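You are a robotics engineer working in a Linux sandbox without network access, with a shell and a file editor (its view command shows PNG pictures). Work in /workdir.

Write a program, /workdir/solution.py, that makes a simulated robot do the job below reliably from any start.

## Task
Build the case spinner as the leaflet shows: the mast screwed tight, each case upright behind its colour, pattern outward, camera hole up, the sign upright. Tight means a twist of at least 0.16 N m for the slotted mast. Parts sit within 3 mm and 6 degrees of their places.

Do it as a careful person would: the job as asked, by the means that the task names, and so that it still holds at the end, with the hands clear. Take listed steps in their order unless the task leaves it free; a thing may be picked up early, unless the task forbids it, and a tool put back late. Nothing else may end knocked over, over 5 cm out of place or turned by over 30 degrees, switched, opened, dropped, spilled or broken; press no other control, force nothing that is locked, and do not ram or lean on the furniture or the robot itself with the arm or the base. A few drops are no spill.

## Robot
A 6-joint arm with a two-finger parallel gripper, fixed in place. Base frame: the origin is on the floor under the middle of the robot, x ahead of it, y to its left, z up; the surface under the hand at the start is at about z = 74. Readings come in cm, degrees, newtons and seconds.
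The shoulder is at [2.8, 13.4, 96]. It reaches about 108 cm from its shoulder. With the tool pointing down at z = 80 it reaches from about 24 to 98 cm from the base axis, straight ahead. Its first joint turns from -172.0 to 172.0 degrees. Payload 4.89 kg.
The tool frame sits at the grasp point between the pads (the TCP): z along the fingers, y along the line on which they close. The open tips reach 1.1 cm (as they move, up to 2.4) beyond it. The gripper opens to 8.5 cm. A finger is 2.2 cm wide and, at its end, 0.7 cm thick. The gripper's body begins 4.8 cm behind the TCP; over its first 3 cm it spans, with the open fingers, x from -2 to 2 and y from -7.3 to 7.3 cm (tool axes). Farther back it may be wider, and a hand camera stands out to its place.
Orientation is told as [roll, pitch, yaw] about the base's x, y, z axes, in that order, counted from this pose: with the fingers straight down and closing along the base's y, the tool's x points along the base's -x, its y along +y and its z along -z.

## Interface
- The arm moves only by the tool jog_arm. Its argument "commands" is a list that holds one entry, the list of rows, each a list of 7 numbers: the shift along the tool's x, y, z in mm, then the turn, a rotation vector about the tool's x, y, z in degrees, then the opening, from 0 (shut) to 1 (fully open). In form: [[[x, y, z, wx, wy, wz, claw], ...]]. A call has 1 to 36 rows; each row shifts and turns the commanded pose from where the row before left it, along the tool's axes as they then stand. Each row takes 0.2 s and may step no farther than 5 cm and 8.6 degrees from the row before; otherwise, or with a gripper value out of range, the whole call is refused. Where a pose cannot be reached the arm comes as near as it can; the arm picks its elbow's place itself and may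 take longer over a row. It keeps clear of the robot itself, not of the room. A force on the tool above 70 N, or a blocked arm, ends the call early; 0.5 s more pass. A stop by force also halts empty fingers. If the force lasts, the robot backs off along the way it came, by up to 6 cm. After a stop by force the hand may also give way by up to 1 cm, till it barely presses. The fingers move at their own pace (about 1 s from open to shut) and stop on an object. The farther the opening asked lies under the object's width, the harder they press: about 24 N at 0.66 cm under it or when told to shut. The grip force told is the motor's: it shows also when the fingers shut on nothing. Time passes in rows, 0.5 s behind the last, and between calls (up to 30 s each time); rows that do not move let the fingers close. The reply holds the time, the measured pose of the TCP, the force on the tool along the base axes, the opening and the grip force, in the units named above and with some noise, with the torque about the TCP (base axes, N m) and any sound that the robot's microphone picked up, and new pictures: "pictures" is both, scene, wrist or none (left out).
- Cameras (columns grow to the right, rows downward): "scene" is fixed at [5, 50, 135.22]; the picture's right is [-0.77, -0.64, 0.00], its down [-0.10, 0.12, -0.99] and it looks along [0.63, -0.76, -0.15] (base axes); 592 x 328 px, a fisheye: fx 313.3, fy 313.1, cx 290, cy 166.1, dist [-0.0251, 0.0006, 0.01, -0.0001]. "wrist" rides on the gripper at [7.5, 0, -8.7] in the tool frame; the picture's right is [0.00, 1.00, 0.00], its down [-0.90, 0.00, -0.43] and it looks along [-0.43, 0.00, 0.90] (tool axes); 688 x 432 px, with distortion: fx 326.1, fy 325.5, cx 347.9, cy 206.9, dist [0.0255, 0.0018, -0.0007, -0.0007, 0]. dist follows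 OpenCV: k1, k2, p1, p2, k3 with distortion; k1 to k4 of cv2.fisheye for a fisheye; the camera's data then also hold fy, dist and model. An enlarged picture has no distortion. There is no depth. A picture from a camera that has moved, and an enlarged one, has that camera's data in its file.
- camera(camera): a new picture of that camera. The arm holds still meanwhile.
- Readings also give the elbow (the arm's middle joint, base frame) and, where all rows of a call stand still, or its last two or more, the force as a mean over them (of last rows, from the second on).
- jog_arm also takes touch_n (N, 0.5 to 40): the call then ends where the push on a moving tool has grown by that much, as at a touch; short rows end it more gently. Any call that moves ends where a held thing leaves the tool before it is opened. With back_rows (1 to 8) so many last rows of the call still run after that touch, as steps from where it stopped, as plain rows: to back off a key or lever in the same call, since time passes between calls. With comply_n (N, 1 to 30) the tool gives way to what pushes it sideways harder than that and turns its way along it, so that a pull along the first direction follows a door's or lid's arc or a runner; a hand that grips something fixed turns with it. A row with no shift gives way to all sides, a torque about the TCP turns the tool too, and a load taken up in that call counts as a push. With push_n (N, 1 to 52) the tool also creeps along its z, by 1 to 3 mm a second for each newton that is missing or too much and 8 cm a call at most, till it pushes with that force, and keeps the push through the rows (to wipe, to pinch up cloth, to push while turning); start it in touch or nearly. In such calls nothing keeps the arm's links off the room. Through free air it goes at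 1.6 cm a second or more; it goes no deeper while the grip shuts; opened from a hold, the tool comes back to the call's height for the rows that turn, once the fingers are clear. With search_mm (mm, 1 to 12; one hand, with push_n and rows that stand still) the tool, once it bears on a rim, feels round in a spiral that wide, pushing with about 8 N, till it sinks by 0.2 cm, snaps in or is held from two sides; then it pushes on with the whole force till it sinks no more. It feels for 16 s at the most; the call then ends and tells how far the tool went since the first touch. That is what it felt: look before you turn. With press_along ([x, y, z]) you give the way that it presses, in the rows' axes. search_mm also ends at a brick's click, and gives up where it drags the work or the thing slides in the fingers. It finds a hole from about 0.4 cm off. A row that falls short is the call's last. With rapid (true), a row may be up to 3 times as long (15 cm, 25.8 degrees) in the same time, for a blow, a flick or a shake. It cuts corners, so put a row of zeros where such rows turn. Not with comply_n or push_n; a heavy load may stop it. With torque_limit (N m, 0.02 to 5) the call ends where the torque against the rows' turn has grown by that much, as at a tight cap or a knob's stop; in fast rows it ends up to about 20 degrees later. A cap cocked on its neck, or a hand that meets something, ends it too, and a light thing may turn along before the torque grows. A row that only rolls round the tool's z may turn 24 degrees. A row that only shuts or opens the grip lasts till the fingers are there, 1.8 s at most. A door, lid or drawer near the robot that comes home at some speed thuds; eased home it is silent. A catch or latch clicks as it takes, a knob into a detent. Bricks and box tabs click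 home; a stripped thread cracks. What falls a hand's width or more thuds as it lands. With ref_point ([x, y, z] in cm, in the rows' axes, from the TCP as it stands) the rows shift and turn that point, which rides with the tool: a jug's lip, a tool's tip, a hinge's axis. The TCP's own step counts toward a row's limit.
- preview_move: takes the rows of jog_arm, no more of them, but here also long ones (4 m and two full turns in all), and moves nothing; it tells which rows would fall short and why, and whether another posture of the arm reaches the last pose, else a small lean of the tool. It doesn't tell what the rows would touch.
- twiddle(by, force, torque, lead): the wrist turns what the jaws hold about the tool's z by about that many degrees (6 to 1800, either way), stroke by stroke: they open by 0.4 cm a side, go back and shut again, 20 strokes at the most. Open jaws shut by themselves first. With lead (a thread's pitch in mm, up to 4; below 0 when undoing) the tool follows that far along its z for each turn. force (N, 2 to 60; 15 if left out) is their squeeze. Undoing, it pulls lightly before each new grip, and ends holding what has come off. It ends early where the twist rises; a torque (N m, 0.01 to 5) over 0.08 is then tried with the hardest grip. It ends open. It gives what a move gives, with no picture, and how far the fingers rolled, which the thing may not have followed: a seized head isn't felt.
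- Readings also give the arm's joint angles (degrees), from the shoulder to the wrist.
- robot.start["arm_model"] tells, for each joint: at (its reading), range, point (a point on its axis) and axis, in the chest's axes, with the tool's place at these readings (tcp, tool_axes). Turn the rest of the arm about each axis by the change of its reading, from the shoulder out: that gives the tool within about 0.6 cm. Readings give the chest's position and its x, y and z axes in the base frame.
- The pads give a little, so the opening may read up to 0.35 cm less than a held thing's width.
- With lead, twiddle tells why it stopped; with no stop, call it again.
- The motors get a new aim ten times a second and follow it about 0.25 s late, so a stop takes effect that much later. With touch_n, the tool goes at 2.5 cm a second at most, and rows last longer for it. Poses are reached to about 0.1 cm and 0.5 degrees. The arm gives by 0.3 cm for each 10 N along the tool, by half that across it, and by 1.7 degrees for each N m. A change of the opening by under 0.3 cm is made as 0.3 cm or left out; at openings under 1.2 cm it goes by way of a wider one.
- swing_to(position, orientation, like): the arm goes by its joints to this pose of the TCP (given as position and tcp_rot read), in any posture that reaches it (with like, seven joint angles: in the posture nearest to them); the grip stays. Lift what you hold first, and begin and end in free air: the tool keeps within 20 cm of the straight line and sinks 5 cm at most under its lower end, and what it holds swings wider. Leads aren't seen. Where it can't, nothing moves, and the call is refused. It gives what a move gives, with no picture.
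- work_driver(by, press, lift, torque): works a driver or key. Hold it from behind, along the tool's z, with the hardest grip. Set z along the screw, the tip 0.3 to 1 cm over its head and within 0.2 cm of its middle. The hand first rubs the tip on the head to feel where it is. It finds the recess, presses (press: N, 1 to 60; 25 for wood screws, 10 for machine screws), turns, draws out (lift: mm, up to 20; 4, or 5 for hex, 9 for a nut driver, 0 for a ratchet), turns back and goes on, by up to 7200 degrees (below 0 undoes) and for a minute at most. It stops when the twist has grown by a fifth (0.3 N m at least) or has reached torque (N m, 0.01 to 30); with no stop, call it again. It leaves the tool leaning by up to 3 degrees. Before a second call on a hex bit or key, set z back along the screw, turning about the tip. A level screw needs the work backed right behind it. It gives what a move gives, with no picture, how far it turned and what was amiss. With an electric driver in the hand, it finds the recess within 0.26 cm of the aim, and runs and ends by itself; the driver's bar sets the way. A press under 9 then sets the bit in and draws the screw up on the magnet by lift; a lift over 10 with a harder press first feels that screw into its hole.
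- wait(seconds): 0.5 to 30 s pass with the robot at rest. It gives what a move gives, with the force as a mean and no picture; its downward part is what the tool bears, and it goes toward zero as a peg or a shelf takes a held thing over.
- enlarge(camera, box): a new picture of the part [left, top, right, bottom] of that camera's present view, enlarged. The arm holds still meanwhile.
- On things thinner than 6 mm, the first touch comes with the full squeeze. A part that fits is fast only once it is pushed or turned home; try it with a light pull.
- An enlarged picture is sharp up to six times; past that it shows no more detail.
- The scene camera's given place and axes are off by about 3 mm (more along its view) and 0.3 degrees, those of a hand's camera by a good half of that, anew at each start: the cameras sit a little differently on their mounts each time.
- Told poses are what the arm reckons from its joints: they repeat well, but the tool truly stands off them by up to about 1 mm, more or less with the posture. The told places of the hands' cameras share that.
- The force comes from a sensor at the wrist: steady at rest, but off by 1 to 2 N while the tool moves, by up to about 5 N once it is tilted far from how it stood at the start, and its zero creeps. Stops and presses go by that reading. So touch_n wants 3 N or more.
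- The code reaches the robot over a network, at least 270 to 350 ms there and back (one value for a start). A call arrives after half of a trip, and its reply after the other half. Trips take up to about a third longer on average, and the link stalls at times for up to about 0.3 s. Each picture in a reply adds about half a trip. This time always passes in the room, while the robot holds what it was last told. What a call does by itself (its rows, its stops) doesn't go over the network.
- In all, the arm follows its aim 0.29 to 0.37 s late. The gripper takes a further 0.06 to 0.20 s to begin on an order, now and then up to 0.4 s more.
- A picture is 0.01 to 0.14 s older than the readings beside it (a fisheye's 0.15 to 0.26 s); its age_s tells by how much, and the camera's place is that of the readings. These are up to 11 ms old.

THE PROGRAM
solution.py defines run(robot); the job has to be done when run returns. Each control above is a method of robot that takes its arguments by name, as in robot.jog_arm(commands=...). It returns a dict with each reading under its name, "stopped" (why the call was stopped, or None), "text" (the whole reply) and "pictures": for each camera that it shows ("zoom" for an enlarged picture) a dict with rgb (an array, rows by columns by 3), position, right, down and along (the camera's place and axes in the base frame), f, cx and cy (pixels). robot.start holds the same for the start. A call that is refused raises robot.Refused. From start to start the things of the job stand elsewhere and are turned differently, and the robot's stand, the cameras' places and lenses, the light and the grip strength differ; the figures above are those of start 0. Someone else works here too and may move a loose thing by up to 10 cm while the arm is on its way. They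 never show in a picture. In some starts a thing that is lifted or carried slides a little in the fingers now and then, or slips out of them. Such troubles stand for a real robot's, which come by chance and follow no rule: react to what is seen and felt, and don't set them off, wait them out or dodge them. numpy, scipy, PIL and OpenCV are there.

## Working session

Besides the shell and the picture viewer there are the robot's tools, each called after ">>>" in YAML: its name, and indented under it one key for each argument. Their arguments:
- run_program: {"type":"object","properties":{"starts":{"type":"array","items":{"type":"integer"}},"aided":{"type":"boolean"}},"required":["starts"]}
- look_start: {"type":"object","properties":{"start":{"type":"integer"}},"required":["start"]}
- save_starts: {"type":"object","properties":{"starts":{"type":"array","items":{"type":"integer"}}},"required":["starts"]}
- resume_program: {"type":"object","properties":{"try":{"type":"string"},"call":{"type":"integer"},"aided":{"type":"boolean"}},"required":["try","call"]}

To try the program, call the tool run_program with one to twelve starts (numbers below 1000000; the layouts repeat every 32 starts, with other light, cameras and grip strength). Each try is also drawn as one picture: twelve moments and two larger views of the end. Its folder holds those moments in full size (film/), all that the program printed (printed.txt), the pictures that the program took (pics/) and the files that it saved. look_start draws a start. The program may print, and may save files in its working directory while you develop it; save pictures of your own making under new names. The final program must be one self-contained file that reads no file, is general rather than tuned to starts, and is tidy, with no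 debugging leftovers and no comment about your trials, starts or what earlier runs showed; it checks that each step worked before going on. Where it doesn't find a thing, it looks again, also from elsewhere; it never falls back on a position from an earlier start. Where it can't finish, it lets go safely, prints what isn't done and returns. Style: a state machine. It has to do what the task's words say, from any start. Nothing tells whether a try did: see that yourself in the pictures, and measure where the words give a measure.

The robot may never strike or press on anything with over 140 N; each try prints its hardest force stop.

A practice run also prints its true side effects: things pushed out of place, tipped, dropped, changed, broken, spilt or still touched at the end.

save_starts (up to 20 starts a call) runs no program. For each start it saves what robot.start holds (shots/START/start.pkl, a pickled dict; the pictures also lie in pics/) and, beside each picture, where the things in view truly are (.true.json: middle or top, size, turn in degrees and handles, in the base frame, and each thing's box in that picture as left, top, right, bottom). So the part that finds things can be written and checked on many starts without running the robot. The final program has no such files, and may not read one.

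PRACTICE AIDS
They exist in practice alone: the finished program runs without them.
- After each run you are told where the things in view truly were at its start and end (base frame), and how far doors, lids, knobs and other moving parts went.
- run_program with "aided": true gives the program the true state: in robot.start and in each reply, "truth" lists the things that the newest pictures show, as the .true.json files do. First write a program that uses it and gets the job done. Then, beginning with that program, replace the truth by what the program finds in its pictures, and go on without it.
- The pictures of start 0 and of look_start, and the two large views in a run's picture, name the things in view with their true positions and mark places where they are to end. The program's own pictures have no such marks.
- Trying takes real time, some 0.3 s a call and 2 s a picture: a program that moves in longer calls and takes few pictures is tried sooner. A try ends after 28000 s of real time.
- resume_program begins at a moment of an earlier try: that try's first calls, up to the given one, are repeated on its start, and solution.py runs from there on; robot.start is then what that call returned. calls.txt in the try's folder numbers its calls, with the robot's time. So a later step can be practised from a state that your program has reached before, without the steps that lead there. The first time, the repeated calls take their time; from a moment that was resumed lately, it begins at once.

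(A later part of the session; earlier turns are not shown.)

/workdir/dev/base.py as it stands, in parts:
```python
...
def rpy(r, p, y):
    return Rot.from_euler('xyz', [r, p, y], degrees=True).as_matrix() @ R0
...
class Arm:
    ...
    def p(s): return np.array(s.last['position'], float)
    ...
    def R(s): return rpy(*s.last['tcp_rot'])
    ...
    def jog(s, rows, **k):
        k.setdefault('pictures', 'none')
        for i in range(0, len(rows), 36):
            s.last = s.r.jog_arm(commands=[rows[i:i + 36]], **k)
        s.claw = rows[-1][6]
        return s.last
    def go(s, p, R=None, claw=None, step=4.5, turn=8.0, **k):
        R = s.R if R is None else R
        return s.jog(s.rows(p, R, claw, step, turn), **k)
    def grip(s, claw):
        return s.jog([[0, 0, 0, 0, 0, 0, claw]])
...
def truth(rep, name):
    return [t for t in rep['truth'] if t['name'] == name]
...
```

View /workdir/tmp/a.png

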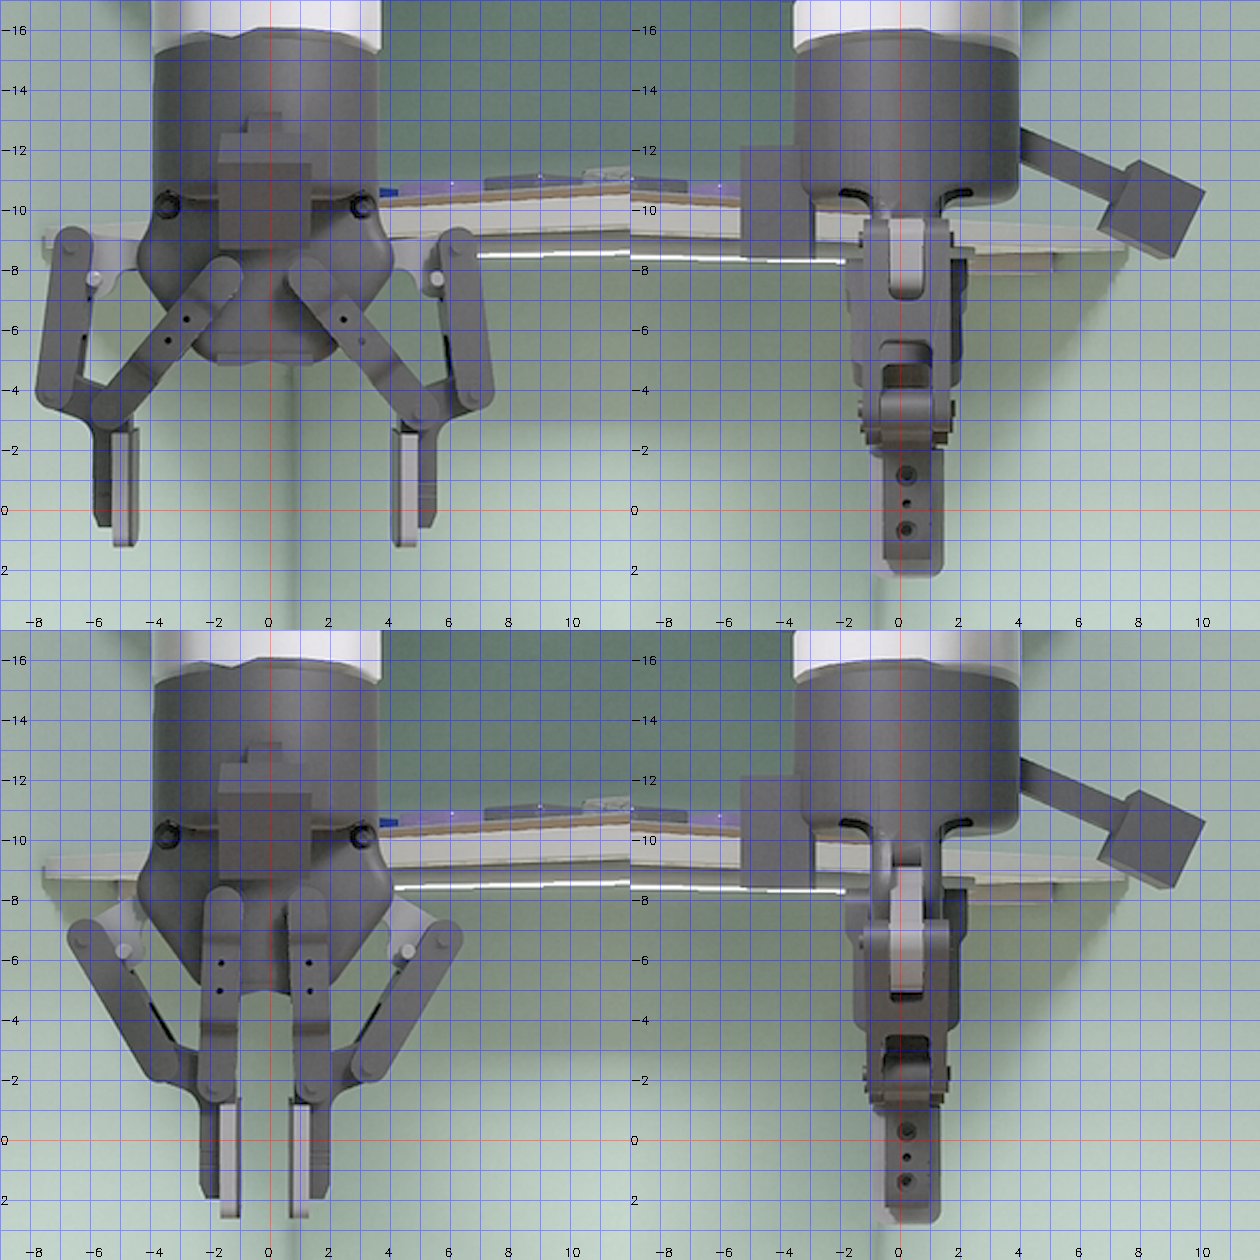

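View /workdir/tmp/b.png

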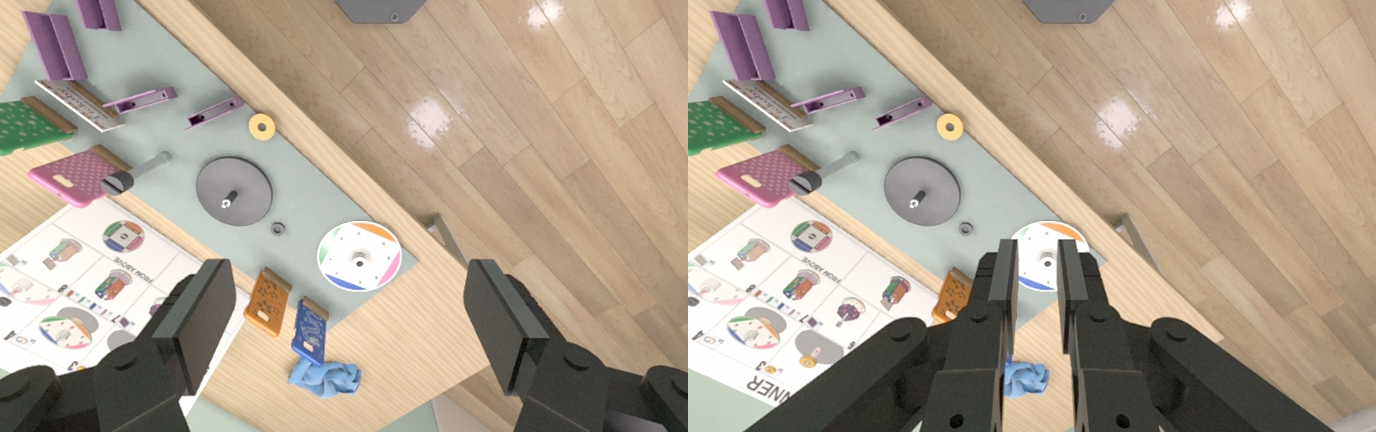

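```bash
cd /workdir
cat >> dev/base.py <<'E'
def tip(w): return 1.1 + math.sqrt(5.715**2 - (w/2 - 0.49)**2) - 4.3
def say(a, tag):
    l = a.last
    extra = [x for x in l['text'].split('\n') if x.split(':')[0] not in ('time','position','tcp_rot','wrist_force','wrist_torque','width','grasp_force','joint angles','elbow','chest position','chest axes',"joints allow a turn about the tool's z of")]
    print(tag, l['time'], l['position'], l['tcp_rot'], 'F', l['wrist_force'], 'T', l['wrist_torque'], 'w', l['width'], l['grasp_force'], extra)
def settle(a, p, R, claw=None):
    a.go(p, R, claw)
    for i in range(3):
        if np.linalg.norm(a.p - p) < 0.04: break
        a.go(p, R)
def see(a, name):
    r = a.r.camera(camera='wrist')
    return [t for t in r['truth'] if t['name'] == name]
def down(a, d, touch=5, step=0.3):
    n = max(1, math.ceil(d / step)); v = a.R.T @ [0, 0, -10 * d / n]
    return a.jog([[*map(float, v), 0, 0, 0, a.claw]] * n, touch_n=touch)
E
cat > dev/e1.py <<'E'
def run(robot):
    a = Arm(robot)
    T = {t['name']: t for t in robot.start['truth']}
    F = np.array(T['spinner foot']['centre'])
    def put(name, w, zt, zseat, yaw=0):
        c = np.array(T[name]['centre']); R = rpy(0,0,yaw)
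        z = 74.8 + zt + tip(w)
        a.go([c[0], c[1], 95], R, (w+1.6)/8.5); settle(a, [c[0], c[1], z+2], R); a.go([c[0], c[1], z], R); say(a,'at')
        a.grip(0); say(a, 'grip')
        a.go([c[0], c[1], z+9], R); say(a,'lift'); print(see(a, name))
        settle(a, [F[0], F[1], z+8], R); say(a,'over'); print(see(a, name))
        down(a, 8 - (zseat - 74.8) + 0.3); say(a, 'down'); print('expected z', z + zseat - 74.8)
        a.grip((w+1.2)/8.5); a.go([F[0], F[1], 95], R); print(see(a, name), see(a,'spinner foot'))
    put('wide bearing ring', 4.8, 0.15, 76.0)
    put('spinner disc', 3.4, 0.8, 76.9)
    put('small collar', 3.0, 0.15, 79.5)
    c = np.array(T['slotted mast']['centre']); R = rpy(0,0,0)
    z = 90.6 - 2.5 + tip(3.2)
    a.go([c[0], c[1], 102], R, 0.6); settle(a, [c[0], c[1], z+3], R); a.go([c[0], c[1], z], R); a.grip(0); say(a,'grip')
    a.go([c[0], c[1], z+9], R); settle(a, [F[0], F[1], z+8], R); say(a,'over'); print(see(a,'slotted mast'))
    down(a, 2.5, 5, 0.15); say(a,'down'); print('seated z would be', z + 5.7)
    for i in range(3):
        a.last = robot.twiddle(by=1800, force=20, torque=0.25, lead=1.25); say(a, 'tw'); print(see(a,'slotted mast'), see(a,'spinner foot'), see(a,'spinner disc'))
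E
cat dev/base.py dev/e1.py > solution.py
```

```text
(no output)
```

>>> run_program:
  starts: [4]
  aided: true

```text
start 4: the program ran to its end; ended at 229 s after 77 calls; force stops 1, the hardest at 70 N; side effects: none; picture: runs/007_start4/film.png
truly, at the start (base frame, cm): wide bearing ring middle [50.1, 12.1, 75.2], turned 50.0 degrees; small collar middle [65.0, 28.1, 75.2], turned 17.0 degrees; case holder middle [53.5, 4.6, 77.8], turned -23.0 degrees; orange flower case middle [75.8, 36.5, 82.3], turned -90.0 degrees; case holder middle [51.6, -17.6, 77.8], turned -136.0 degrees; green star case middle [75.8, -15.5, 82.3], turned -90.0 degrees; case holder middle [60.4, -4.9, 77.8], turned 151.0 degrees; blue dragon case middle [75.8, 48.5, 82.3], turned -90.0 degrees; case holder middle [62.5, -18.2, 77.8], turned -136.0 degrees; pink dotted case middle [75.8, -3.5, 82.3], turned -90.0 degrees; spinner disc middle [57.8, 45.9, 76.1], turned -70.0 degrees; shop sign middle [68.0, -11.5, 77.8], turned -90.0 degrees; slotted mast middle [68.0, 2.5, 82.7], turned -90.0 degrees; spinner foot middle [64.5, 16.5, 78.4], turned -90.0 degrees; spinner work mat middle [64.5, 16.5, 75.6], turned -90.0 degrees; leaflet middle [94.0, 16.5, 87.3], turned -90.0 degrees
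truly, at the end (base frame, cm): wide bearing ring middle [50.1, 12.1, 75.2], turned 50.0 degrees; small collar middle [65.0, 28.1, 75.2], turned 17.0 degrees; case holder middle [54.5, 7.9, 76.3], turned -9.0 degrees; orange flower case middle [75.7, 36.5, 82.3], turned -90.0 degrees; case holder middle [51.6, -17.6, 77.8], turned -136.0 degrees; green star case middle [75.7, -15.5, 82.3], turned -90.0 degrees; case holder middle [60.4, -4.9, 77.8], turned 151.0 degrees; blue dragon case middle [75.7, 48.5, 82.3], turned -90.0 degrees; case holder middle [62.5, -18.2, 77.8], turned -136.0 degrees; pink dotted case middle [75.7, -3.5, 82.3], turned -90.0 degrees; spinner disc middle [64.5, 16.5, 77.3], turned -71.0 degrees; shop sign middle [68.0, -11.5, 77.8], turned -90.0 degrees; slotted mast middle [64.5, 16.5, 88.4], turned -86.0 degrees; spinner foot middle [64.5, 16.5, 78.4], turned -90.0 degrees; spinner work mat middle [64.5, 16.5, 75.6], turned -90.0 degrees; leaflet middle [94.0, 16.5, 87.3], turned -90.0 degrees
he hardest at 70 N']
[{'name': 'slotted mast', 'centre': [64.4, 16.6, 90.7], 'size': [3.2, 3.2, 15.8], 'yaw': -90.0, 'tilt': 1, 'foot_top_z': [82.8, 98.6]}]
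down 94.5 [64.46, 16.52, 96.69] [-0.1, 0.0, 0.0] F [0.1, 0.6, 0.3] T [-0.14, -0.03, 0.02] w 3.2 29.2 ['stops so far: 1, the hardest at 70 N', "stopped in row 15: the force on the tool changed by as much as was asked; the commanded pose now lies on the row's line, as far along as the tool got"]
seated z would be 96.20616847766814
tw 162.5 [64.47, 16.56, 96.41] [0.8, -0.4, -149.4] F [-0.2, 0.1, -0.3] T [-0.02, -0.02, 0.01] w 4.85 0.0 ['mean force: [0.03, 0.18, -0.28]', 'stops so far: 1, the hardest at 70 N', 'fingers rolled: 1050.0', 'strokes: 7']
[{'name': 'slotted mast', 'centre': [64.5, 16.5, 88.6], 'size': [3.2, 3.2, 15.8], 'yaw': -59.0, 'tilt': 0, 'foot_top_z': [80.7, 96.5]}] [{'name': 'spinner foot', 'centre': [64.5, 16.5, 78.4], 'size': [15.2, 15.2, 7.1], 'yaw': -90.0, 'tilt': 0, 'foot_top_z': [74.8, 81.9]}] [{'name': 'spinner disc', 'centre': [64.5, 16.5, 77.3], 'size': [19.0, 19.0, 2.6], 'yaw': -71.0, 'tilt': 0, 'foot_top_z': [76.0, 78.6]}]
tw 212.7 [64.43, 16.56, 96.34] [-0.6, -0.5, -0.9] F [-0.6, 0.3, 0.0] T [-0.04, -0.08, 0.03] w 4.85 0.0 ['mean force: [-0.6, 0.36, 0.12]', 'stops so far: 1, the hardest at 70 N', 'fingers rolled: 380.0', 'strokes: 5', 'stopped: the twist at the wrist rose to the torque asked for']
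[{'name': 'slotted mast', 'centre': [64.5, 16.5, 88.4], 'size': [3.2, 3.2, 15.8], 'yaw': -82.0, 'tilt': 0, 'foot_top_z': [80.5, 96.3]}] [{'name': 'spinner foot', 'centre': [64.5, 16.5, 78.4], 'size': [15.2, 15.2, 7.1], 'yaw': -90.0, 'tilt': 0, 'foot_top_z': [74.8, 81.9]}] [{'name': 'spinner disc', 'centre': [64.5, 16.5, 77.3], 'size': [19.0, 19.0, 2.6], 'yaw': -71.0, 'tilt': 0, 'foot_top_z': [76.0, 78.6]}]
tw 227.8 [64.44, 16.56, 96.36] [-0.3, -0.3, -3.9] F [-0.3, 0.6, 0.1] T [-0.07, -0.04, 0.02] w 4.85 0.0 ['mean force: [-0.17, 0.69, 0.09]', 'stops so far: 1, the hardest at 70 N', 'fingers rolled: 0.0', 'strokes: 2', 'stopped: the twist at the wrist rose to the torque asked for']
[{'name': 'slotted mast', 'centre': [64.5, 16.5, 88.4], 'size': [3.2, 3.2, 15.8], 'yaw': -86.0, 'tilt': 0, 'foot_top_z': [80.5, 96.3]}] [{'name': 'spinner foot', 'centre': [64.5, 16.5, 78.4], 'size': [15.2, 15.2, 7.1], 'yaw': -90.0, 'tilt': 0, 'foot_top_z': [74.8, 81.9]}] [{'name': 'spinner disc', 'centre': [64.5, 16.5, 77.3], 'size': [19.0, 19.0, 2.6], 'yaw': -71.0, 'tilt': 0, 'foot_top_z': [76.0, 78.6]}]
```

```bash
cd /workdir; sed "s/'size': [^]]*], //g; s/'box': [^]]*]//g" runs/007_start4/printed.txt; tail -5 runs/007_start4/calls.txt
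```

```text
at 4.8 [50.17, 12.14, 78.35] [-2.4, -0.4, -0.3] F [-3.7, 6.3, 29.5] T [-1.61, 0.18, -0.21] w 6.65 5.8 []
grip 6.9 [50.33, 12.42, 78.04] [0.7, -0.6, 0.0] F [1.9, 11.6, 24.3] T [0.28, 0.11, -0.03] w 0.0 19.1 ['mean force: [-0.1, 9.9, 28.59]']
lift 8.2 [49.97, 11.83, 85.0] [-0.5, 0.4, 0.0] F [0.4, 0.5, -0.2] T [-0.08, 0.08, -0.02] w 0.0 23.8 ['stopped in row 2: the held thing left the tool; the commanded pose is now the measured one']
[{'name': 'wide bearing ring', 'centre': [50.1, 12.1, 75.2], 'yaw': 50.0, 'tilt': 0, 'foot_top_z': [74.8, 75.7]}]
over 12.8 [64.48, 16.52, 85.13] [0.2, -0.2, 0.0] F [-0.5, 0.1, 0.3] T [-0.02, -0.06, 0.01] w 0.0 24.2 []
[{'name': 'wide bearing ring', 'centre': [50.1, 12.1, 75.2], 'yaw': 50.0, 'tilt': 0, 'foot_top_z': [74.8, 75.7]}]
down 15.4 [64.5, 16.56, 84.27] [0.2, -0.2, 0.0] F [0.5, 0.7, 0.6] T [-0.08, 0.03, 0.02] w 0.0 23.7 ["stopped in row 6: the force on the tool changed by as much as was asked; the commanded pose now lies on the row's line, as far along as the tool got"]
expected z 78.33638329493921
[{'name': 'wide bearing ring', 'centre': [50.1, 12.1, 75.2], 'yaw': 50.0, 'tilt': 0, 'foot_top_z': [74.8, 75.7]}] [{'name': 'spinner foot', 'centre': [64.5, 16.5, 78.4], 'yaw': -90.0, 'tilt': 0, 'foot_top_z': [74.8, 81.9]}]
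at 29.7 [57.79, 45.89, 78.0] [0.0, 0.0, 0.0] F [-0.4, 0.3, -0.2] T [-0.03, -0.03, 0.01] w 5.0 0.0 []
grip 31.5 [57.77, 45.89, 77.93] [0.1, 0.0, 0.0] F [0.4, 0.7, 0.1] T [-0.03, 0.05, 0.02] w 3.25 28.3 ['mean force: [-0.07, 0.49, 0.29]']
lift 33.0 [57.8, 45.92, 87.01] [0.0, 0.0, 0.0] F [0.2, 0.5, -2.1] T [-0.07, 0.04, 0.02] w 3.25 28.9 []
[{'name': 'spinner disc', 'centre': [57.8, 45.9, 85.2], 'yaw': -70.0, 'tilt': 0, 'foot_top_z': [83.9, 86.5]}]
over 39.6 [64.51, 16.47, 85.95] [0.0, 0.0, 0.0] F [0.1, 1.5, -1.1] T [-0.21, 0.03, 0.02] w 3.25 28.7 []
[{'name': 'spinner disc', 'centre': [64.5, 16.5, 84.1], 'yaw': -70.0, 'tilt': 0, 'foot_top_z': [82.8, 85.4]}]
down 45.3 [64.51, 16.51, 79.6] [-0.2, 0.1, 0.0] F [-0.4, 0.6, -1.5] T [-0.03, -0.04, 0.03] w 3.25 29.0 []
expected z 80.08543865779582
[{'name': 'spinner disc', 'centre': [64.5, 16.5, 77.3], 'yaw': -71.0, 'tilt': 0, 'foot_top_z': [76.0, 78.6]}] [{'name': 'spinner foot', 'centre': [64.5, 16.5, 78.4], 'yaw': -90.0, 'tilt': 0, 'foot_top_z': [74.8, 81.9]}]
at 58.1 [65.04, 27.86, 78.26] [-0.8, 0.0, -0.1] F [-6.0, -5.0, 20.6] T [-0.7, 0.2, -0.02] w 4.88 6.7 []
grip 59.7 [65.06, 28.08, 78.05] [-0.9, 0.0, -0.1] F [-0.1, 1.5, 2.8] T [-0.01, 0.07, 0.02] w 0.0 23.5 ['mean force: [-4.51, -7.09, 23.88]', 'stops so far: 1, the hardest at 70 N', 'stopped in row 1: the force on the tool passed its limit at 70 N (the readings are from after the stop); the commanded pose is now the measured one']
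lift 61.1 [65.0, 28.07, 86.38] [-0.2, 0.0, -0.1] F [-0.1, 0.3, -0.4] T [-0.04, -0.01, -0.01] w 0.0 23.5 ['stops so far: 1, the hardest at 70 N']
[{'name': 'small collar', 'centre': [65.0, 28.1, 75.2], 'yaw': 17.0, 'tilt': 0, 'foot_top_z': [74.8, 75.7]}]
over 65.6 [64.53, 16.49, 85.38] [0.1, 0.0, 0.4] F [-0.4, 0.8, -0.2] T [-0.13, -0.04, 0.03] w 0.0 23.0 ['stops so far: 1, the hardest at 70 N']
[{'name': 'small collar', 'centre': [65.0, 28.1, 75.2], 'yaw': 17.0, 'tilt': 0, 'foot_top_z': [74.8, 75.7]}]
down 68.2 [64.52, 16.48, 84.27] [0.1, 0.0, 0.4] F [-0.4, 0.1, 0.5] T [0.01, -0.06, 0.03] w 0.0 24.0 ['stops so far: 1, the hardest at 70 N', "stopped in row 6: the force on the tool changed by as much as was asked; the commanded pose now lies on the row's line, as far along as the tool got"]
expected z 82.07504444426887
[{'name': 'small collar', 'centre': [65.0, 28.1, 75.2], 'yaw': 17.0, 'tilt': 0, 'foot_top_z': [74.8, 75.7]}] [{'name': 'spinner foot', 'centre': [64.5, 16.5, 78.4], 'yaw': -90.0, 'tilt': 0, 'foot_top_z': [74.8, 81.9]}]
grip 83.0 [67.99, 2.46, 90.5] [-0.1, -0.1, 0.0] F [0.1, 0.7, 0.5] T [-0.13, 0.03, 0.04] w 3.2 28.9 ['mean force: [0.12, 0.56, 0.31]', 'stops so far: 1, the hardest at 70 N']
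over 90.1 [64.45, 16.51, 98.51] [0.2, 0.0, 0.0] F [-0.2, 0.1, -1.1] T [-0.01, -0.03, 0.02] w 3.2 29.3 ['stops so far: 1, the hardest at 70 N']
[{'name': 'slotted mast', 'centre': [64.4, 16.6, 90.7], 'yaw': -90.0, 'tilt': 1, 'foot_top_z': [82.8, 98.6]}]
down 94.5 [64.46, 16.52, 96.69] [-0.1, 0.0, 0.0] F [0.1, 0.6, 0.3] T [-0.14, -0.03, 0.02] w 3.2 29.2 ['stops so far: 1, the hardest at 70 N', "stopped in row 15: the force on the tool changed by as much as was asked; the commanded pose now lies on the row's line, as far along as the tool got"]
seated z would be 96.20616847766814
tw 162.5 [64.47, 16.56, 96.41] [0.8, -0.4, -149.4] F [-0.2, 0.1, -0.3] T [-0.02, -0.02, 0.01] w 4.85 0.0 ['mean force: [0.03, 0.18, -0.28]', 'stops so far: 1, the hardest at 70 N', 'fingers rolled: 1050.0', 'strokes: 7']
[{'name': 'slotted mast', 'centre': [64.5, 16.5, 88.6], 'yaw': -59.0, 'tilt': 0, 'foot_top_z': [80.7, 96.5]}] [{'name': 'spinner foot', 'centre': [64.5, 16.5, 78.4], 'yaw': -90.0, 'tilt': 0, 'foot_top_z': [74.8, 81.9]}] [{'name': 'spinner disc', 'centre': [64.5, 16.5, 77.3], 'yaw': -71.0, 'tilt': 0, 'foot_top_z': [76.0, 78.6]}]
tw 212.7 [64.43, 16.56, 96.34] [-0.6, -0.5, -0.9] F [-0.6, 0.3, 0.0] T [-0.04, -0.08, 0.03] w 4.85 0.0 ['mean force: [-0.6, 0.36, 0.12]', 'stops so far: 1, the hardest at 70 N', 'fingers rolled: 380.0', 'strokes: 5', 'stopped: the twist at the wrist rose to the torque asked for']
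[{'name': 'slotted mast', 'centre': [64.5, 16.5, 88.4], 'yaw': -82.0, 'tilt': 0, 'foot_top_z': [80.5, 96.3]}] [{'name': 'spinner foot', 'centre': [64.5, 16.5, 78.4], 'yaw': -90.0, 'tilt': 0, 'foot_top_z': [74.8, 81.9]}] [{'name': 'spinner disc', 'centre': [64.5, 16.5, 77.3], 'yaw': -71.0, 'tilt': 0, 'foot_top_z': [76.0, 78.6]}]
tw 227.8 [64.44, 16.56, 96.36] [-0.3, -0.3, -3.9] F [-0.3, 0.6, 0.1] T [-0.07, -0.04, 0.02] w 4.85 0.0 ['mean force: [-0.17, 0.69, 0.09]', 'stops so far: 1, the hardest at 70 N', 'fingers rolled: 0.0', 'strokes: 2', 'stopped: the twist at the wrist rose to the torque asked for']
[{'name': 'slotted mast', 'centre': [64.5, 16.5, 88.4], 'yaw': -86.0, 'tilt': 0, 'foot_top_z': [80.5, 96.3]}] [{'name': 'spinner foot', 'centre': [64.5, 16.5, 78.4], 'yaw': -90.0, 'tilt': 0, 'foot_top_z': [74.8, 81.9]}] [{'name': 'spinner disc', 'centre': [64.5, 16.5, 77.3], 'yaw': -71.0, 'tilt': 0, 'foot_top_z': [76.0, 78.6]}]
73 214.0 s camera
74 227.8 s twiddle
75 228.2 s camera
76 228.7 s camera
77 229.2 s camera
```

```bash
cd /workdir
cat > dev/e1.py <<'E'
def brief(ts): return [(t['centre'], t['yaw'], t['tilt']) for t in ts]
def wrap(x): return (x + 180) % 360 - 180
def run(robot):
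    a = Arm(robot)
    T = {t['name']: t for t in robot.start['truth']}
    F = np.array(T['spinner foot']['centre'])
    off = {64.5: 0.0, 69.5: 0.15, 74.5: 0.25}[F[0]]
    print('offset', off)
    def put(name, w, zt, zseat, yaw=0, turn=0):
        c = np.array(T[name]['centre']); R = rpy(0,0,yaw)
        z = 74.8 + zt + tip(w)
        a.go([c[0], c[1], 95], R, (w+1.6)/8.5); settle(a, [c[0], c[1], z+2], R); a.go([c[0], c[1], z], R); say(a,'at')
        a.grip(0); R = rpy(0,0,yaw+turn)
        a.go([c[0], c[1], z+9]); 
        settle(a, [F[0]+off, F[1], z+8], R); say(a,'over')
        down(a, 8 - (zseat - 74.8) + 0.4); say(a, 'down'); print('expected z', z + zseat - 74.8)
        a.grip((w+1.2)/8.5); a.go([F[0], F[1], 95], R); print(brief(see(a, name)))
    put('wide bearing ring', 4.8, 0.15, 76.0)
    put('spinner disc', 3.4, 0.8, 76.9, 0, wrap(-90 - T['spinner disc']['yaw']))
    D = see(a, 'spinner disc')[0]
    H = [t for t in robot.start['truth'] if t['name'] == 'case holder' and t['tilt'] == 0]
    h = min(H, key=lambda t: t['centre'][0] - 0.3 * t['centre'][1])
    c = np.array(h['centre']); hy = h['yaw']; phi = D['yaw'] + 270
    k = 0 if abs(wrap(hy)) <= 90 else 180
    R = rpy(0, 0, hy + k); n = np.array([-math.sin(math.radians(hy)), math.cos(math.radians(hy)), 0])
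    g = c + 0.8 * n; g[2] = h['foot_top_z'][0] + 3.7 + tip(0.3)
    a.go([g[0], g[1], 100], R, 1.5/8.5); settle(a, g + [0,0,3.5], R); a.go(g, R); say(a, 'at'); a.grip(0); say(a, 'grip')
    a.go(g + [0,0,18], R)
    r = np.array([math.cos(math.radians(phi)), math.sin(math.radians(phi)), 0])
    R = rpy(0, 0, phi + 90 + k); t = F + r * (5.0 + off); t[2] = 77.4 + 3.7 + tip(0.3)
    a.go(t + [0,0,15], R); settle(a, t + [0,0,1.5], R); say(a, 'over'); print('seat', t[2])
    rep = robot.camera(camera='wrist'); print(brief(truth(rep,'case holder')), brief(truth(rep,'spinner disc')))
    for i in range(7):
        a.go(a.p - [0,0,0.25], R); say(a, 'step')
    a.grip(1.5/8.5); say(a,'open'); a.go(a.p + [0,0,14], R)
    rep = robot.camera(camera='wrist'); print(brief(truth(rep,'case holder')), brief(truth(rep,'spinner disc')))
    h = min(truth(rep,'case holder'), key=lambda t: np.linalg.norm(np.array(t['centre']) - F))
    c = np.array(T['orange flower case']['centre']); R = rpy(0,0,90)
    g = c.copy(); g[0] += 0.2; g[2] = 89.7 - 2.0 + tip(1.2)
    a.go([a.p[0], a.p[1], 105]); a.go([g[0], g[1], 105], R, 2.6/8.5); settle(a, g + [0,0,3], R); a.go(g, R); say(a,'at'); a.grip(0); say(a,'grip')
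    a.go(g + [0,0,12], R); say(a, 'lift')
    R = rpy(0,0,wrap(90 + h['yaw'] - 90 - 180)); t = np.array(h['centre']) + r * off; t[2] = g[2] + 78.3 - 74.8
    a.go(t + [0,0,8.5], R); settle(a, t + [0,0,5.5], R); say(a,'over'); print('seat', t[2])
    rep = robot.camera(camera='wrist'); print(brief(truth(rep,'orange flower case')))
    for i in range(10):
        a.go(a.p - [0,0,0.6], R); say(a, 'step')
        if a.last['wrist_force'][2] > 12: break
    a.grip(2.6/8.5); say(a,'open'); a.go(a.p + [0,0,8], R)
    rep = robot.camera(camera='wrist'); print(brief(truth(rep,'orange flower case')), brief(truth(rep,'case holder')), brief(truth(rep,'spinner disc')))
E
cat dev/base.py dev/e1.py > solution.py
```

```text
(no output)
```

>>> run_program:
  starts: [22,1,24]
  aided: true

```text
start 22: the program ran to its end; ended at 119 s after 84 calls; force stops 0; side effects: none; picture: runs/008_start22/film.png
truly, at the start (base frame, cm): wide bearing ring middle [50.1, 24.3, 75.2], turned 60.0 degrees; small collar middle [61.0, 35.0, 75.2], turned -90.0 degrees; case holder middle [50.4, 5.4, 77.8], turned 77.0 degrees; orange flower case middle [75.8, 41.5, 82.3], turned -90.0 degrees; case holder middle [45.9, -9.0, 77.0], turned -66.0 degrees; green star case middle [75.8, -10.5, 82.3], turned -90.0 degrees; case holder middle [59.1, 0.8, 77.8], turned 90.0 degrees; blue dragon case middle [75.8, 53.5, 82.3], turned -90.0 degrees; case holder middle [62.6, -11.1, 77.8], turned -86.0 degrees; pink dotted case middle [75.8, 1.5, 82.3], turned -90.0 degrees; spinner disc middle [53.5, 50.4, 76.1], turned 83.0 degrees; shop sign middle [68.0, -6.5, 77.8], turned -90.0 degrees; slotted mast middle [68.0, 7.5, 82.7], turned -90.0 degrees; spinner foot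 middle [64.5, 21.5, 78.4], turned -90.0 degrees; spinner work mat middle [64.5, 21.5, 75.6], turned -90.0 degrees
truly, at the end (base frame, cm): small collar middle [61.0, 35.0, 75.2], turned -90.0 degrees; case holder middle [50.4, 5.4, 77.8], turned 77.0 degrees; orange flower case middle [64.1, 21.5, 82.7], turned -91.0 degrees; case holder middle [58.7, 21.4, 80.3], turned -89.0 degrees; case holder middle [59.1, 0.8, 77.8], turned 90.0 degrees; blue dragon case middle [75.8, 53.5, 82.3], turned -90.0 degrees; case holder middle [62.6, -11.1, 77.8], turned -86.0 degrees; pink dotted case middle [75.8, 1.5, 82.3], turned -90.0 degrees; spinner disc middle [64.5, 21.5, 78.2], turned -89.0 degrees; shop sign middle [68.0, -6.5, 77.8], turned -90.0 degrees; slotted mast middle [68.0, 7.5, 82.7], turned -90.0 degrees; spinner work mat middle [64.5, 21.5, 75.6], turned -90.0 degrees; leaflet middle [94.0, 21.5, 87.3], turned -90.0 degrees
7.7 []
step 76.1 [59.51, 21.4, 83.82] [0.0, -0.1, -89.1] F [0.0, -0.1, 0.1] T [0.01, 0.0, 0.0] w 0.28 17.8 []
step 77.2 [59.5, 21.41, 83.58] [-0.2, 0.5, -89.1] F [0.3, -0.3, 0.6] T [0.0, 0.02, 0.0] w 0.28 18.2 []
step 78.3 [59.5, 21.42, 83.43] [0.0, -0.2, -89.1] F [-0.1, -0.4, 3.3] T [0.04, 0.08, -0.01] w 0.28 18.2 []
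open 79.6 [59.49, 21.41, 83.32] [0.1, -0.2, -88.9] F [0.1, -0.2, 0.4] T [0.03, 0.02, 0.0] w 1.48 0.1 ['mean force: [0.16, -0.22, 1.11]']
[([50.4, 5.4, 77.8], 77.0, 0), ([58.7, 21.4, 80.3], -89.0, 0), ([59.1, 0.8, 77.8], 90.0, 0), ([62.6, -11.1, 77.8], -86.0, 0)] [([64.5, 21.5, 78.2], -89.0, 0)]
at 94.3 [75.93, 41.47, 90.27] [0.0, -0.1, 90.0] F [0.1, -0.6, 0.3] T [0.08, 0.02, 0.0] w 2.6 0.0 []
grip 95.8 [75.92, 41.47, 90.24] [0.4, -0.1, 89.8] F [-1.8, 0.4, 0.8] T [0.19, 0.37, 0.08] w 1.12 22.6 ['mean force: [-0.71, -0.33, 0.62]']
lift 97.3 [75.95, 41.47, 102.14] [-0.4, 0.1, 90.2] F [0.5, -0.2, -0.8] T [0.02, 0.08, 0.0] w 0.84 23.5 []
over 103.8 [58.64, 21.4, 99.17] [0.0, 0.0, 90.8] F [0.3, -0.4, 0.5] T [0.06, 0.05, 0.0] w 0.84 22.2 []
seat 93.71394128426256
[([62.2, 21.5, 92.3], -89.0, 119)]
step 105.4 [58.66, 21.42, 98.6] [0.1, 0.0, 91.3] F [0.4, 0.1, 0.5] T [-0.02, 0.08, 0.0] w 0.84 22.7 []
step 106.5 [58.66, 21.41, 98.05] [0.1, 0.0, 91.3] F [0.3, -0.2, 0.0] T [0.03, 0.05, 0.0] w 0.84 22.5 []
step 107.5 [58.68, 21.4, 97.39] [-0.4, 0.2, 90.8] F [0.0, -0.2, 0.3] T [0.02, 0.03, 0.02] w 0.84 23.3 []
step 108.6 [58.65, 21.42, 96.82] [0.1, 0.0, 90.8] F [0.0, 0.0, 0.1] T [-0.01, 0.0, 0.0] w 0.84 22.8 []
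step 109.7 [58.64, 21.4, 96.24] [0.1, 0.0, 91.3] F [0.2, -0.5, 0.3] T [0.09, 0.02, 0.01] w 0.84 22.6 []
step 110.8 [58.67, 21.42, 95.58] [0.1, 0.0, 90.7] F [0.1, 0.0, 0.5] T [0.01, 0.02, 0.01] w 0.84 22.9 []
step 111.9 [58.65, 21.4, 95.05] [0.1, 0.0, 90.8] F [0.4, -0.7, 0.1] T [0.09, 0.05, -0.01] w 0.84 23.2 []
step 113.0 [58.68, 21.42, 94.46] [-0.2, 0.0, 91.3] F [-0.1, -0.4, 0.9] T [0.07, -0.09, 0.0] w 0.81 23.2 []
step 114.1 [58.73, 21.45, 93.98] [-0.6, 0.0, 91.2] F [1.5, -0.7, 2.3] T [0.02, -0.25, -0.02] w 0.84 23.0 []
step 115.2 [58.72, 21.43, 93.39] [-0.2, 0.0, 90.8] F [1.7, 0.1, 3.7] T [0.1, -0.4, 0.03] w 0.87 22.4 []
open 116.6 [58.68, 21.45, 93.22] [0.5, 0.0, 90.8] F [0.0, -0.2, 0.2] T [0.02, 0.02, 0.01] w 2.55 0.0 ['mean force: [0.51, -0.17, 0.76]']
[([64.1, 21.5, 82.7], -91.0, 165)] [([50.4, 5.4, 77.8], 77.0, 0), ([58.7, 21.4, 80.3], -89.0, 0), ([59.1, 0.8, 77.8], 90.0, 0), ([62.6, -11.1, 77.8], -86.0, 0)] [([64.5, 21.5, 78.2], -89.0, 0)]

start 1: the program ran to its end; ended at 107 s after 79 calls; force stops 0; side effects: none; picture: runs/008_start1/film.png
truly, at the start (base frame, cm): wide bearing ring middle [56.8, 13.5, 75.2], turned -30.0 degrees; small collar middle [61.3, 23.7, 75.2], turned 9.0 degrees; case holder middle [54.4, -13.2, 77.8], turned -164.0 degrees; orange flower case middle [80.8, 31.5, 82.3], turned -90.0 degrees; case holder middle [63.5, -7.0, 77.8], turned 117.0 degrees; green star case middle [80.8, -20.5, 82.3], turned -90.0 degrees; case holder middle [49.3, -3.6, 74.9], turned -105.0 degrees; blue dragon case middle [80.8, 43.5, 82.3], turned -90.0 degrees; case holder middle [65.0, -20.5, 77.8], turned -90.0 degrees; pink dotted case middle [80.8, -8.5, 82.3], turned -90.0 degrees; spinner disc middle [65.0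, 39.5, 76.1], turned -70.0 degrees; shop sign middle [73.0, -16.5, 77.8], turned -90.0 degrees; slotted mast middle [73.0, -2.5, 82.7], turned -90.0 degrees; spinner foot middle [69.5, 11.5, 78.4], turned -90.0 degrees; spinner work mat middle [69.5, 11.5, 75.6], turned -90.0 degrees
truly, at the end (base frame, cm): small collar middle [61.3, 23.7, 75.2], turned 9.0 degrees; case holder middle [63.6, 11.5, 80.3], turned -90.0 degrees; orange flower case middle [69.2, 11.4, 82.7], turned -92.0 degrees; case holder middle [63.5, -7.0, 77.8], turned 117.0 degrees; green star case middle [80.8, -20.5, 82.3], turned -90.0 degrees; case holder middle [49.3, -3.6, 74.9], turned -105.0 degrees; blue dragon case middle [80.7, 43.5, 82.3], turned -90.0 degrees; case holder middle [65.0, -20.5, 77.8], turned -90.0 degrees; pink dotted case middle [80.8, -8.5, 82.3], turned -90.0 degrees; spinner disc middle [69.4, 11.5, 78.2], turned -90.0 degrees; shop sign middle [73.0, -16.5, 77.8], turned -90.0 degrees; slotted mast middle [73.0, -2.5, 82.7], turned -90.0 degrees; spinner work mat middle [69.5, 11.5, 75.6], turned -90.0 degrees; leaflet middle [99.0, 11.5, 87.3], turned -90.0 degrees
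4.42, 11.53, 83.83] [0.0, 0.1, 90.2] F [1.7, 0.7, 0.1] T [-0.09, -0.01, 0.02] w 0.29 34.4 []
step 67.8 [64.37, 11.5, 83.68] [-0.3, 0.0, 89.7] F [2.6, 0.4, 0.7] T [-0.02, -0.06, 0.05] w 0.29 34.8 []
step 68.9 [64.44, 11.56, 83.48] [0.3, -0.1, 90.0] F [2.6, -1.1, 2.6] T [-0.05, -0.11, -0.01] w 0.29 34.7 []
open 70.7 [64.41, 11.53, 83.48] [0.2, -0.1, 90.1] F [0.3, 0.1, 0.3] T [-0.02, 0.03, 0.04] w 1.47 0.1 ['mean force: [0.49, 0.04, 0.5]']
[([63.6, 11.5, 80.3], -90.0, 0), ([63.5, -7.0, 77.8], 117.0, 0), ([49.3, -3.6, 74.9], -105.0, 90), ([65.0, -20.5, 77.8], -90.0, 0)] [([69.4, 11.5, 78.2], -90.0, 0)]
at 81.2 [80.98, 31.48, 90.16] [-0.1, 0.0, 89.8] F [0.2, 0.1, 0.9] T [-0.04, 0.04, 0.02] w 2.6 0.0 []
grip 82.9 [80.91, 31.48, 90.17] [0.5, 0.0, 89.9] F [-2.3, 0.2, 0.6] T [-0.05, 0.45, 0.09] w 1.12 39.7 ['mean force: [-0.95, 0.25, 0.83]']
lift 84.5 [80.96, 31.46, 102.19] [-0.7, -0.1, 90.3] F [0.4, 0.4, -0.3] T [-0.07, 0.06, 0.02] w 0.79 39.5 []
over 91.0 [63.51, 11.45, 99.17] [0.2, -0.4, 90.3] F [0.2, 0.5, 0.1] T [-0.07, 0.03, 0.02] w 0.79 39.6 []
seat 93.71394128426256
[([67.0, 11.5, 92.2], -89.0, 119)]
step 92.7 [63.52, 11.46, 98.62] [0.0, 0.1, 89.8] F [0.4, 0.0, 0.5] T [-0.01, 0.07, 0.03] w 0.79 39.4 []
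step 93.8 [63.52, 11.44, 98.0] [0.0, 0.1, 89.8] F [0.2, 0.3, 0.4] T [-0.04, 0.05, 0.03] w 0.79 39.2 []
step 94.9 [63.48, 11.44, 97.33] [-0.3, 0.0, 90.3] F [0.6, -0.1, 0.7] T [0.03, 0.1, 0.02] w 0.79 39.4 []
step 96.0 [63.5, 11.44, 96.85] [0.1, 0.1, 89.8] F [0.2, 0.3, 0.2] T [-0.05, 0.04, 0.03] w 0.79 40.0 []
step 97.2 [63.51, 11.45, 96.18] [0.1, 0.1, 89.8] F [0.4, 0.2, 0.5] T [-0.05, 0.07, 0.03] w 0.79 39.7 []
step 98.3 [63.51, 11.44, 95.66] [-0.2, -0.4, 90.3] F [0.4, 0.3, 0.7] T [-0.04, 0.07, 0.03] w 0.79 40.0 []
step 99.5 [63.5, 11.47, 95.04] [0.0, 0.2, 89.8] F [0.5, 0.1, 1.2] T [0.01, -0.07, 0.04] w 0.79 39.8 []
step 100.6 [63.56, 11.38, 94.5] [-0.2, 0.0, 90.2] F [2.1, -0.9, 2.6] T [-0.11, -0.33, -0.03] w 0.79 39.9 []
step 101.9 [63.57, 11.5, 93.98] [-0.5, -0.1, 90.0] F [3.1, 1.4, 3.8] T [0.02, -0.48, 0.07] w 0.84 40.2 []
step 103.0 [63.61, 11.54, 93.54] [-0.4, 0.2, 89.9] F [2.9, 1.0, 6.3] T [-0.04, -0.67, 0.05] w 0.88 40.0 []
open 105.3 [63.65, 11.58, 93.52] [-0.9, 0.3, 89.9] F [0.4, 0.2, 0.6] T [-0.03, 0.06, 0.03] w 2.6 0.1 ['mean force: [0.67, 0.31, 0.73]']
[([69.2, 11.4, 82.7], -92.0, 165)] [([63.6, 11.5, 80.3], -90.0, 0), ([63.5, -7.0, 77.8], 117.0, 0), ([49.3, -3.6, 74.9], -105.0, 90), ([65.0, -20.5, 77.8], -90.0, 0)] [([69.4, 11.5, 78.2], -90.0, 0)]

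start 24: the program ran to its end; ended at 105 s after 68 calls; force stops 0; side effects: none; picture: runs/008_start24/film.png
truly, at the start (base frame, cm): wide bearing ring middle [60.5, -2.2, 75.2], turned -95.0 degrees; small collar middle [71.0, 15.0, 75.2], turned -90.0 degrees; case holder middle [55.7, -23.8, 77.0], turned 108.0 degrees; orange flower case middle [85.8, 21.5, 82.3], turned -90.0 degrees; case holder middle [91.8, -40.4, 77.0], turned -157.0 degrees; green star case middle [85.8, -30.5, 82.3], turned -90.0 degrees; case holder middle [60.5, -35.1, 77.8], turned 108.0 degrees; blue dragon case middle [85.8, 33.5, 82.3], turned -90.0 degrees; case holder middle [70.7, -26.5, 77.8], turned 114.0 degrees; pink dotted case middle [85.8, -18.5, 82.3], turned -90.0 degrees; spinner disc middle [63.0, 32.1, 76.1], turned 68.0 degrees; shop sign middle [78.0, -26.5, 77.8], turned -90.0 degrees; slotted mast middle [78.0, -12.5, 82.7], turned -90.0 degrees; spinner foot middle [74.5, 1.5, 78.4], turned -90.0 degrees; spinner work mat middle [74.5, 1.5, 75.6], turned -90.0 degrees
truly, at the end (base frame, cm): small collar middle [71.0, 15.0, 75.2], turned -90.0 degrees; case holder middle [70.2, 1.4, 80.5], turned -89.0 degrees; orange flower case middle [65.9, 0.8, 79.3], turned -89.0 degrees; green star case middle [85.8, -30.5, 82.3], turned -90.0 degrees; case holder middle [60.5, -35.1, 77.8], turned 108.0 degrees; blue dragon case middle [85.8, 33.5, 82.3], turned -90.0 degrees; case holder middle [70.7, -26.5, 77.8], turned 114.0 degrees; pink dotted case middle [85.8, -18.5, 82.3], turned -90.0 degrees; spinner disc middle [74.6, 1.5, 78.2], turned -89.0 degrees; shop sign middle [78.0, -26.5, 77.8], turned -90.0 degrees; slotted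 mast middle [78.0, -12.5, 82.7], turned -90.0 degrees; spinner foot middle [74.5, 1.5, 78.4], turned -90.0 degrees; spinner work mat middle [74.5, 1.5, 75.6], turned -90.0 degrees; leaflet middle [104.0, 1.5, 87.3], turned -90.0 degrees
1.46, 84.68] [0.0, 0.0, 89.9] F [0.1, 0.2, -0.5] T [-0.03, -0.01, 0.01] w 0.28 15.1 []
step 64.5 [69.37, 1.49, 84.35] [-0.1, 0.0, 90.5] F [0.0, 0.4, -0.2] T [-0.06, -0.01, 0.01] w 0.28 15.0 []
step 65.6 [69.37, 1.47, 84.21] [0.3, 0.3, 89.9] F [0.0, 0.0, 1.4] T [0.02, 0.0, 0.02] w 0.28 15.3 []
step 66.7 [69.37, 1.42, 84.13] [-0.1, 0.2, 89.9] F [-0.4, 0.2, 5.4] T [-0.22, 0.06, -0.02] w 0.28 15.3 []
step 67.9 [69.38, 1.44, 84.1] [-0.2, 0.3, 89.8] F [-0.4, 0.0, 10.3] T [-0.26, 0.07, -0.05] w 0.33 14.9 []
step 69.0 [69.4, 1.41, 84.07] [-0.2, -0.5, 90.2] F [0.4, 0.3, 14.4] T [-0.15, 0.07, -0.07] w 0.33 15.0 []
open 70.9 [69.4, 1.42, 84.01] [-0.2, -0.5, 90.3] F [0.0, 0.8, 0.2] T [-0.12, -0.03, 0.0] w 1.48 0.0 ['mean force: [-0.11, 0.63, 0.62]']
[([68.7, 1.4, 80.3], -89.0, 0), ([91.8, -40.4, 77.0], -157.0, 0), ([60.5, -35.1, 77.8], 108.0, 0), ([70.7, -26.5, 77.8], 114.0, 0)] [([74.5, 1.5, 78.2], -89.0, 0)]
at 84.3 [85.99, 21.47, 90.3] [0.0, 0.0, 90.3] F [-0.3, 0.6, -0.2] T [-0.1, -0.04, -0.01] w 2.6 0.1 []
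grip 85.8 [85.89, 21.5, 90.25] [0.3, 0.0, 90.2] F [-1.4, 0.4, -0.1] T [-0.07, 0.08, -0.01] w 1.12 19.5 ['mean force: [-0.86, 0.58, -0.18]']
lift 87.4 [86.01, 21.49, 102.09] [-0.3, 0.0, 90.2] F [0.1, 0.5, -0.9] T [-0.04, -0.01, -0.02] w 1.07 19.3 []
over 91.8 [68.42, 1.38, 99.23] [0.1, -0.1, 91.3] F [0.4, 0.2, -0.5] T [-0.02, 0.05, -0.01] w 1.07 19.9 []
seat 93.71394128426256
[([68.9, 1.4, 91.3], -89.0, 94)]
step 93.4 [68.42, 1.39, 98.64] [0.2, -0.1, 90.8] F [0.0, 0.4, -0.2] T [-0.05, 0.01, 0.01] w 1.07 19.7 []
step 94.6 [68.4, 1.4, 98.14] [-0.2, 0.2, 91.2] F [-0.9, 0.6, 2.2] T [-0.01, -0.02, 0.01] w 1.05 19.4 []
step 95.8 [68.39, 1.39, 97.47] [0.3, -0.1, 90.8] F [-0.5, -0.1, 0.4] T [-0.04, -0.01, 0.02] w 1.0 19.7 []
step 96.9 [68.41, 1.38, 96.82] [-0.2, 0.3, 91.3] F [-0.3, 0.6, -0.3] T [-0.1, -0.05, 0.01] w 0.85 20.3 []
step 98.1 [68.43, 1.36, 96.26] [0.2, -0.2, 90.8] F [0.6, 0.4, 0.0] T [-0.06, 0.08, 0.01] w 0.85 19.6 []
step 99.2 [68.38, 1.36, 95.71] [0.2, -0.2, 90.8] F [-1.1, 0.4, 2.8] T [-0.04, 0.04, 0.01] w 0.85 19.7 []
step 100.3 [68.33, 1.38, 95.66] [-0.1, 0.2, 91.3] F [-7.3, 0.8, 13.9] T [0.04, 0.05, 0.07] w 0.85 19.8 []
open 102.7 [68.34, 1.36, 95.66] [-0.1, 0.3, 91.3] F [-0.1, 0.5, -0.1] T [-0.08, -0.01, 0.01] w 2.55 0.0 ['mean force: [-0.23, 0.44, 0.06]']
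[([65.9, 0.8, 79.3], -89.0, 145)] [([70.2, 1.4, 80.5], -89.0, 29), ([91.8, -40.4, 77.0], -157.0, 0), ([60.5, -35.1, 77.8], 108.0, 0), ([70.7, -26.5, 77.8], 114.0, 0)] [([74.6, 1.5, 78.2], -89.0, 0)]
```

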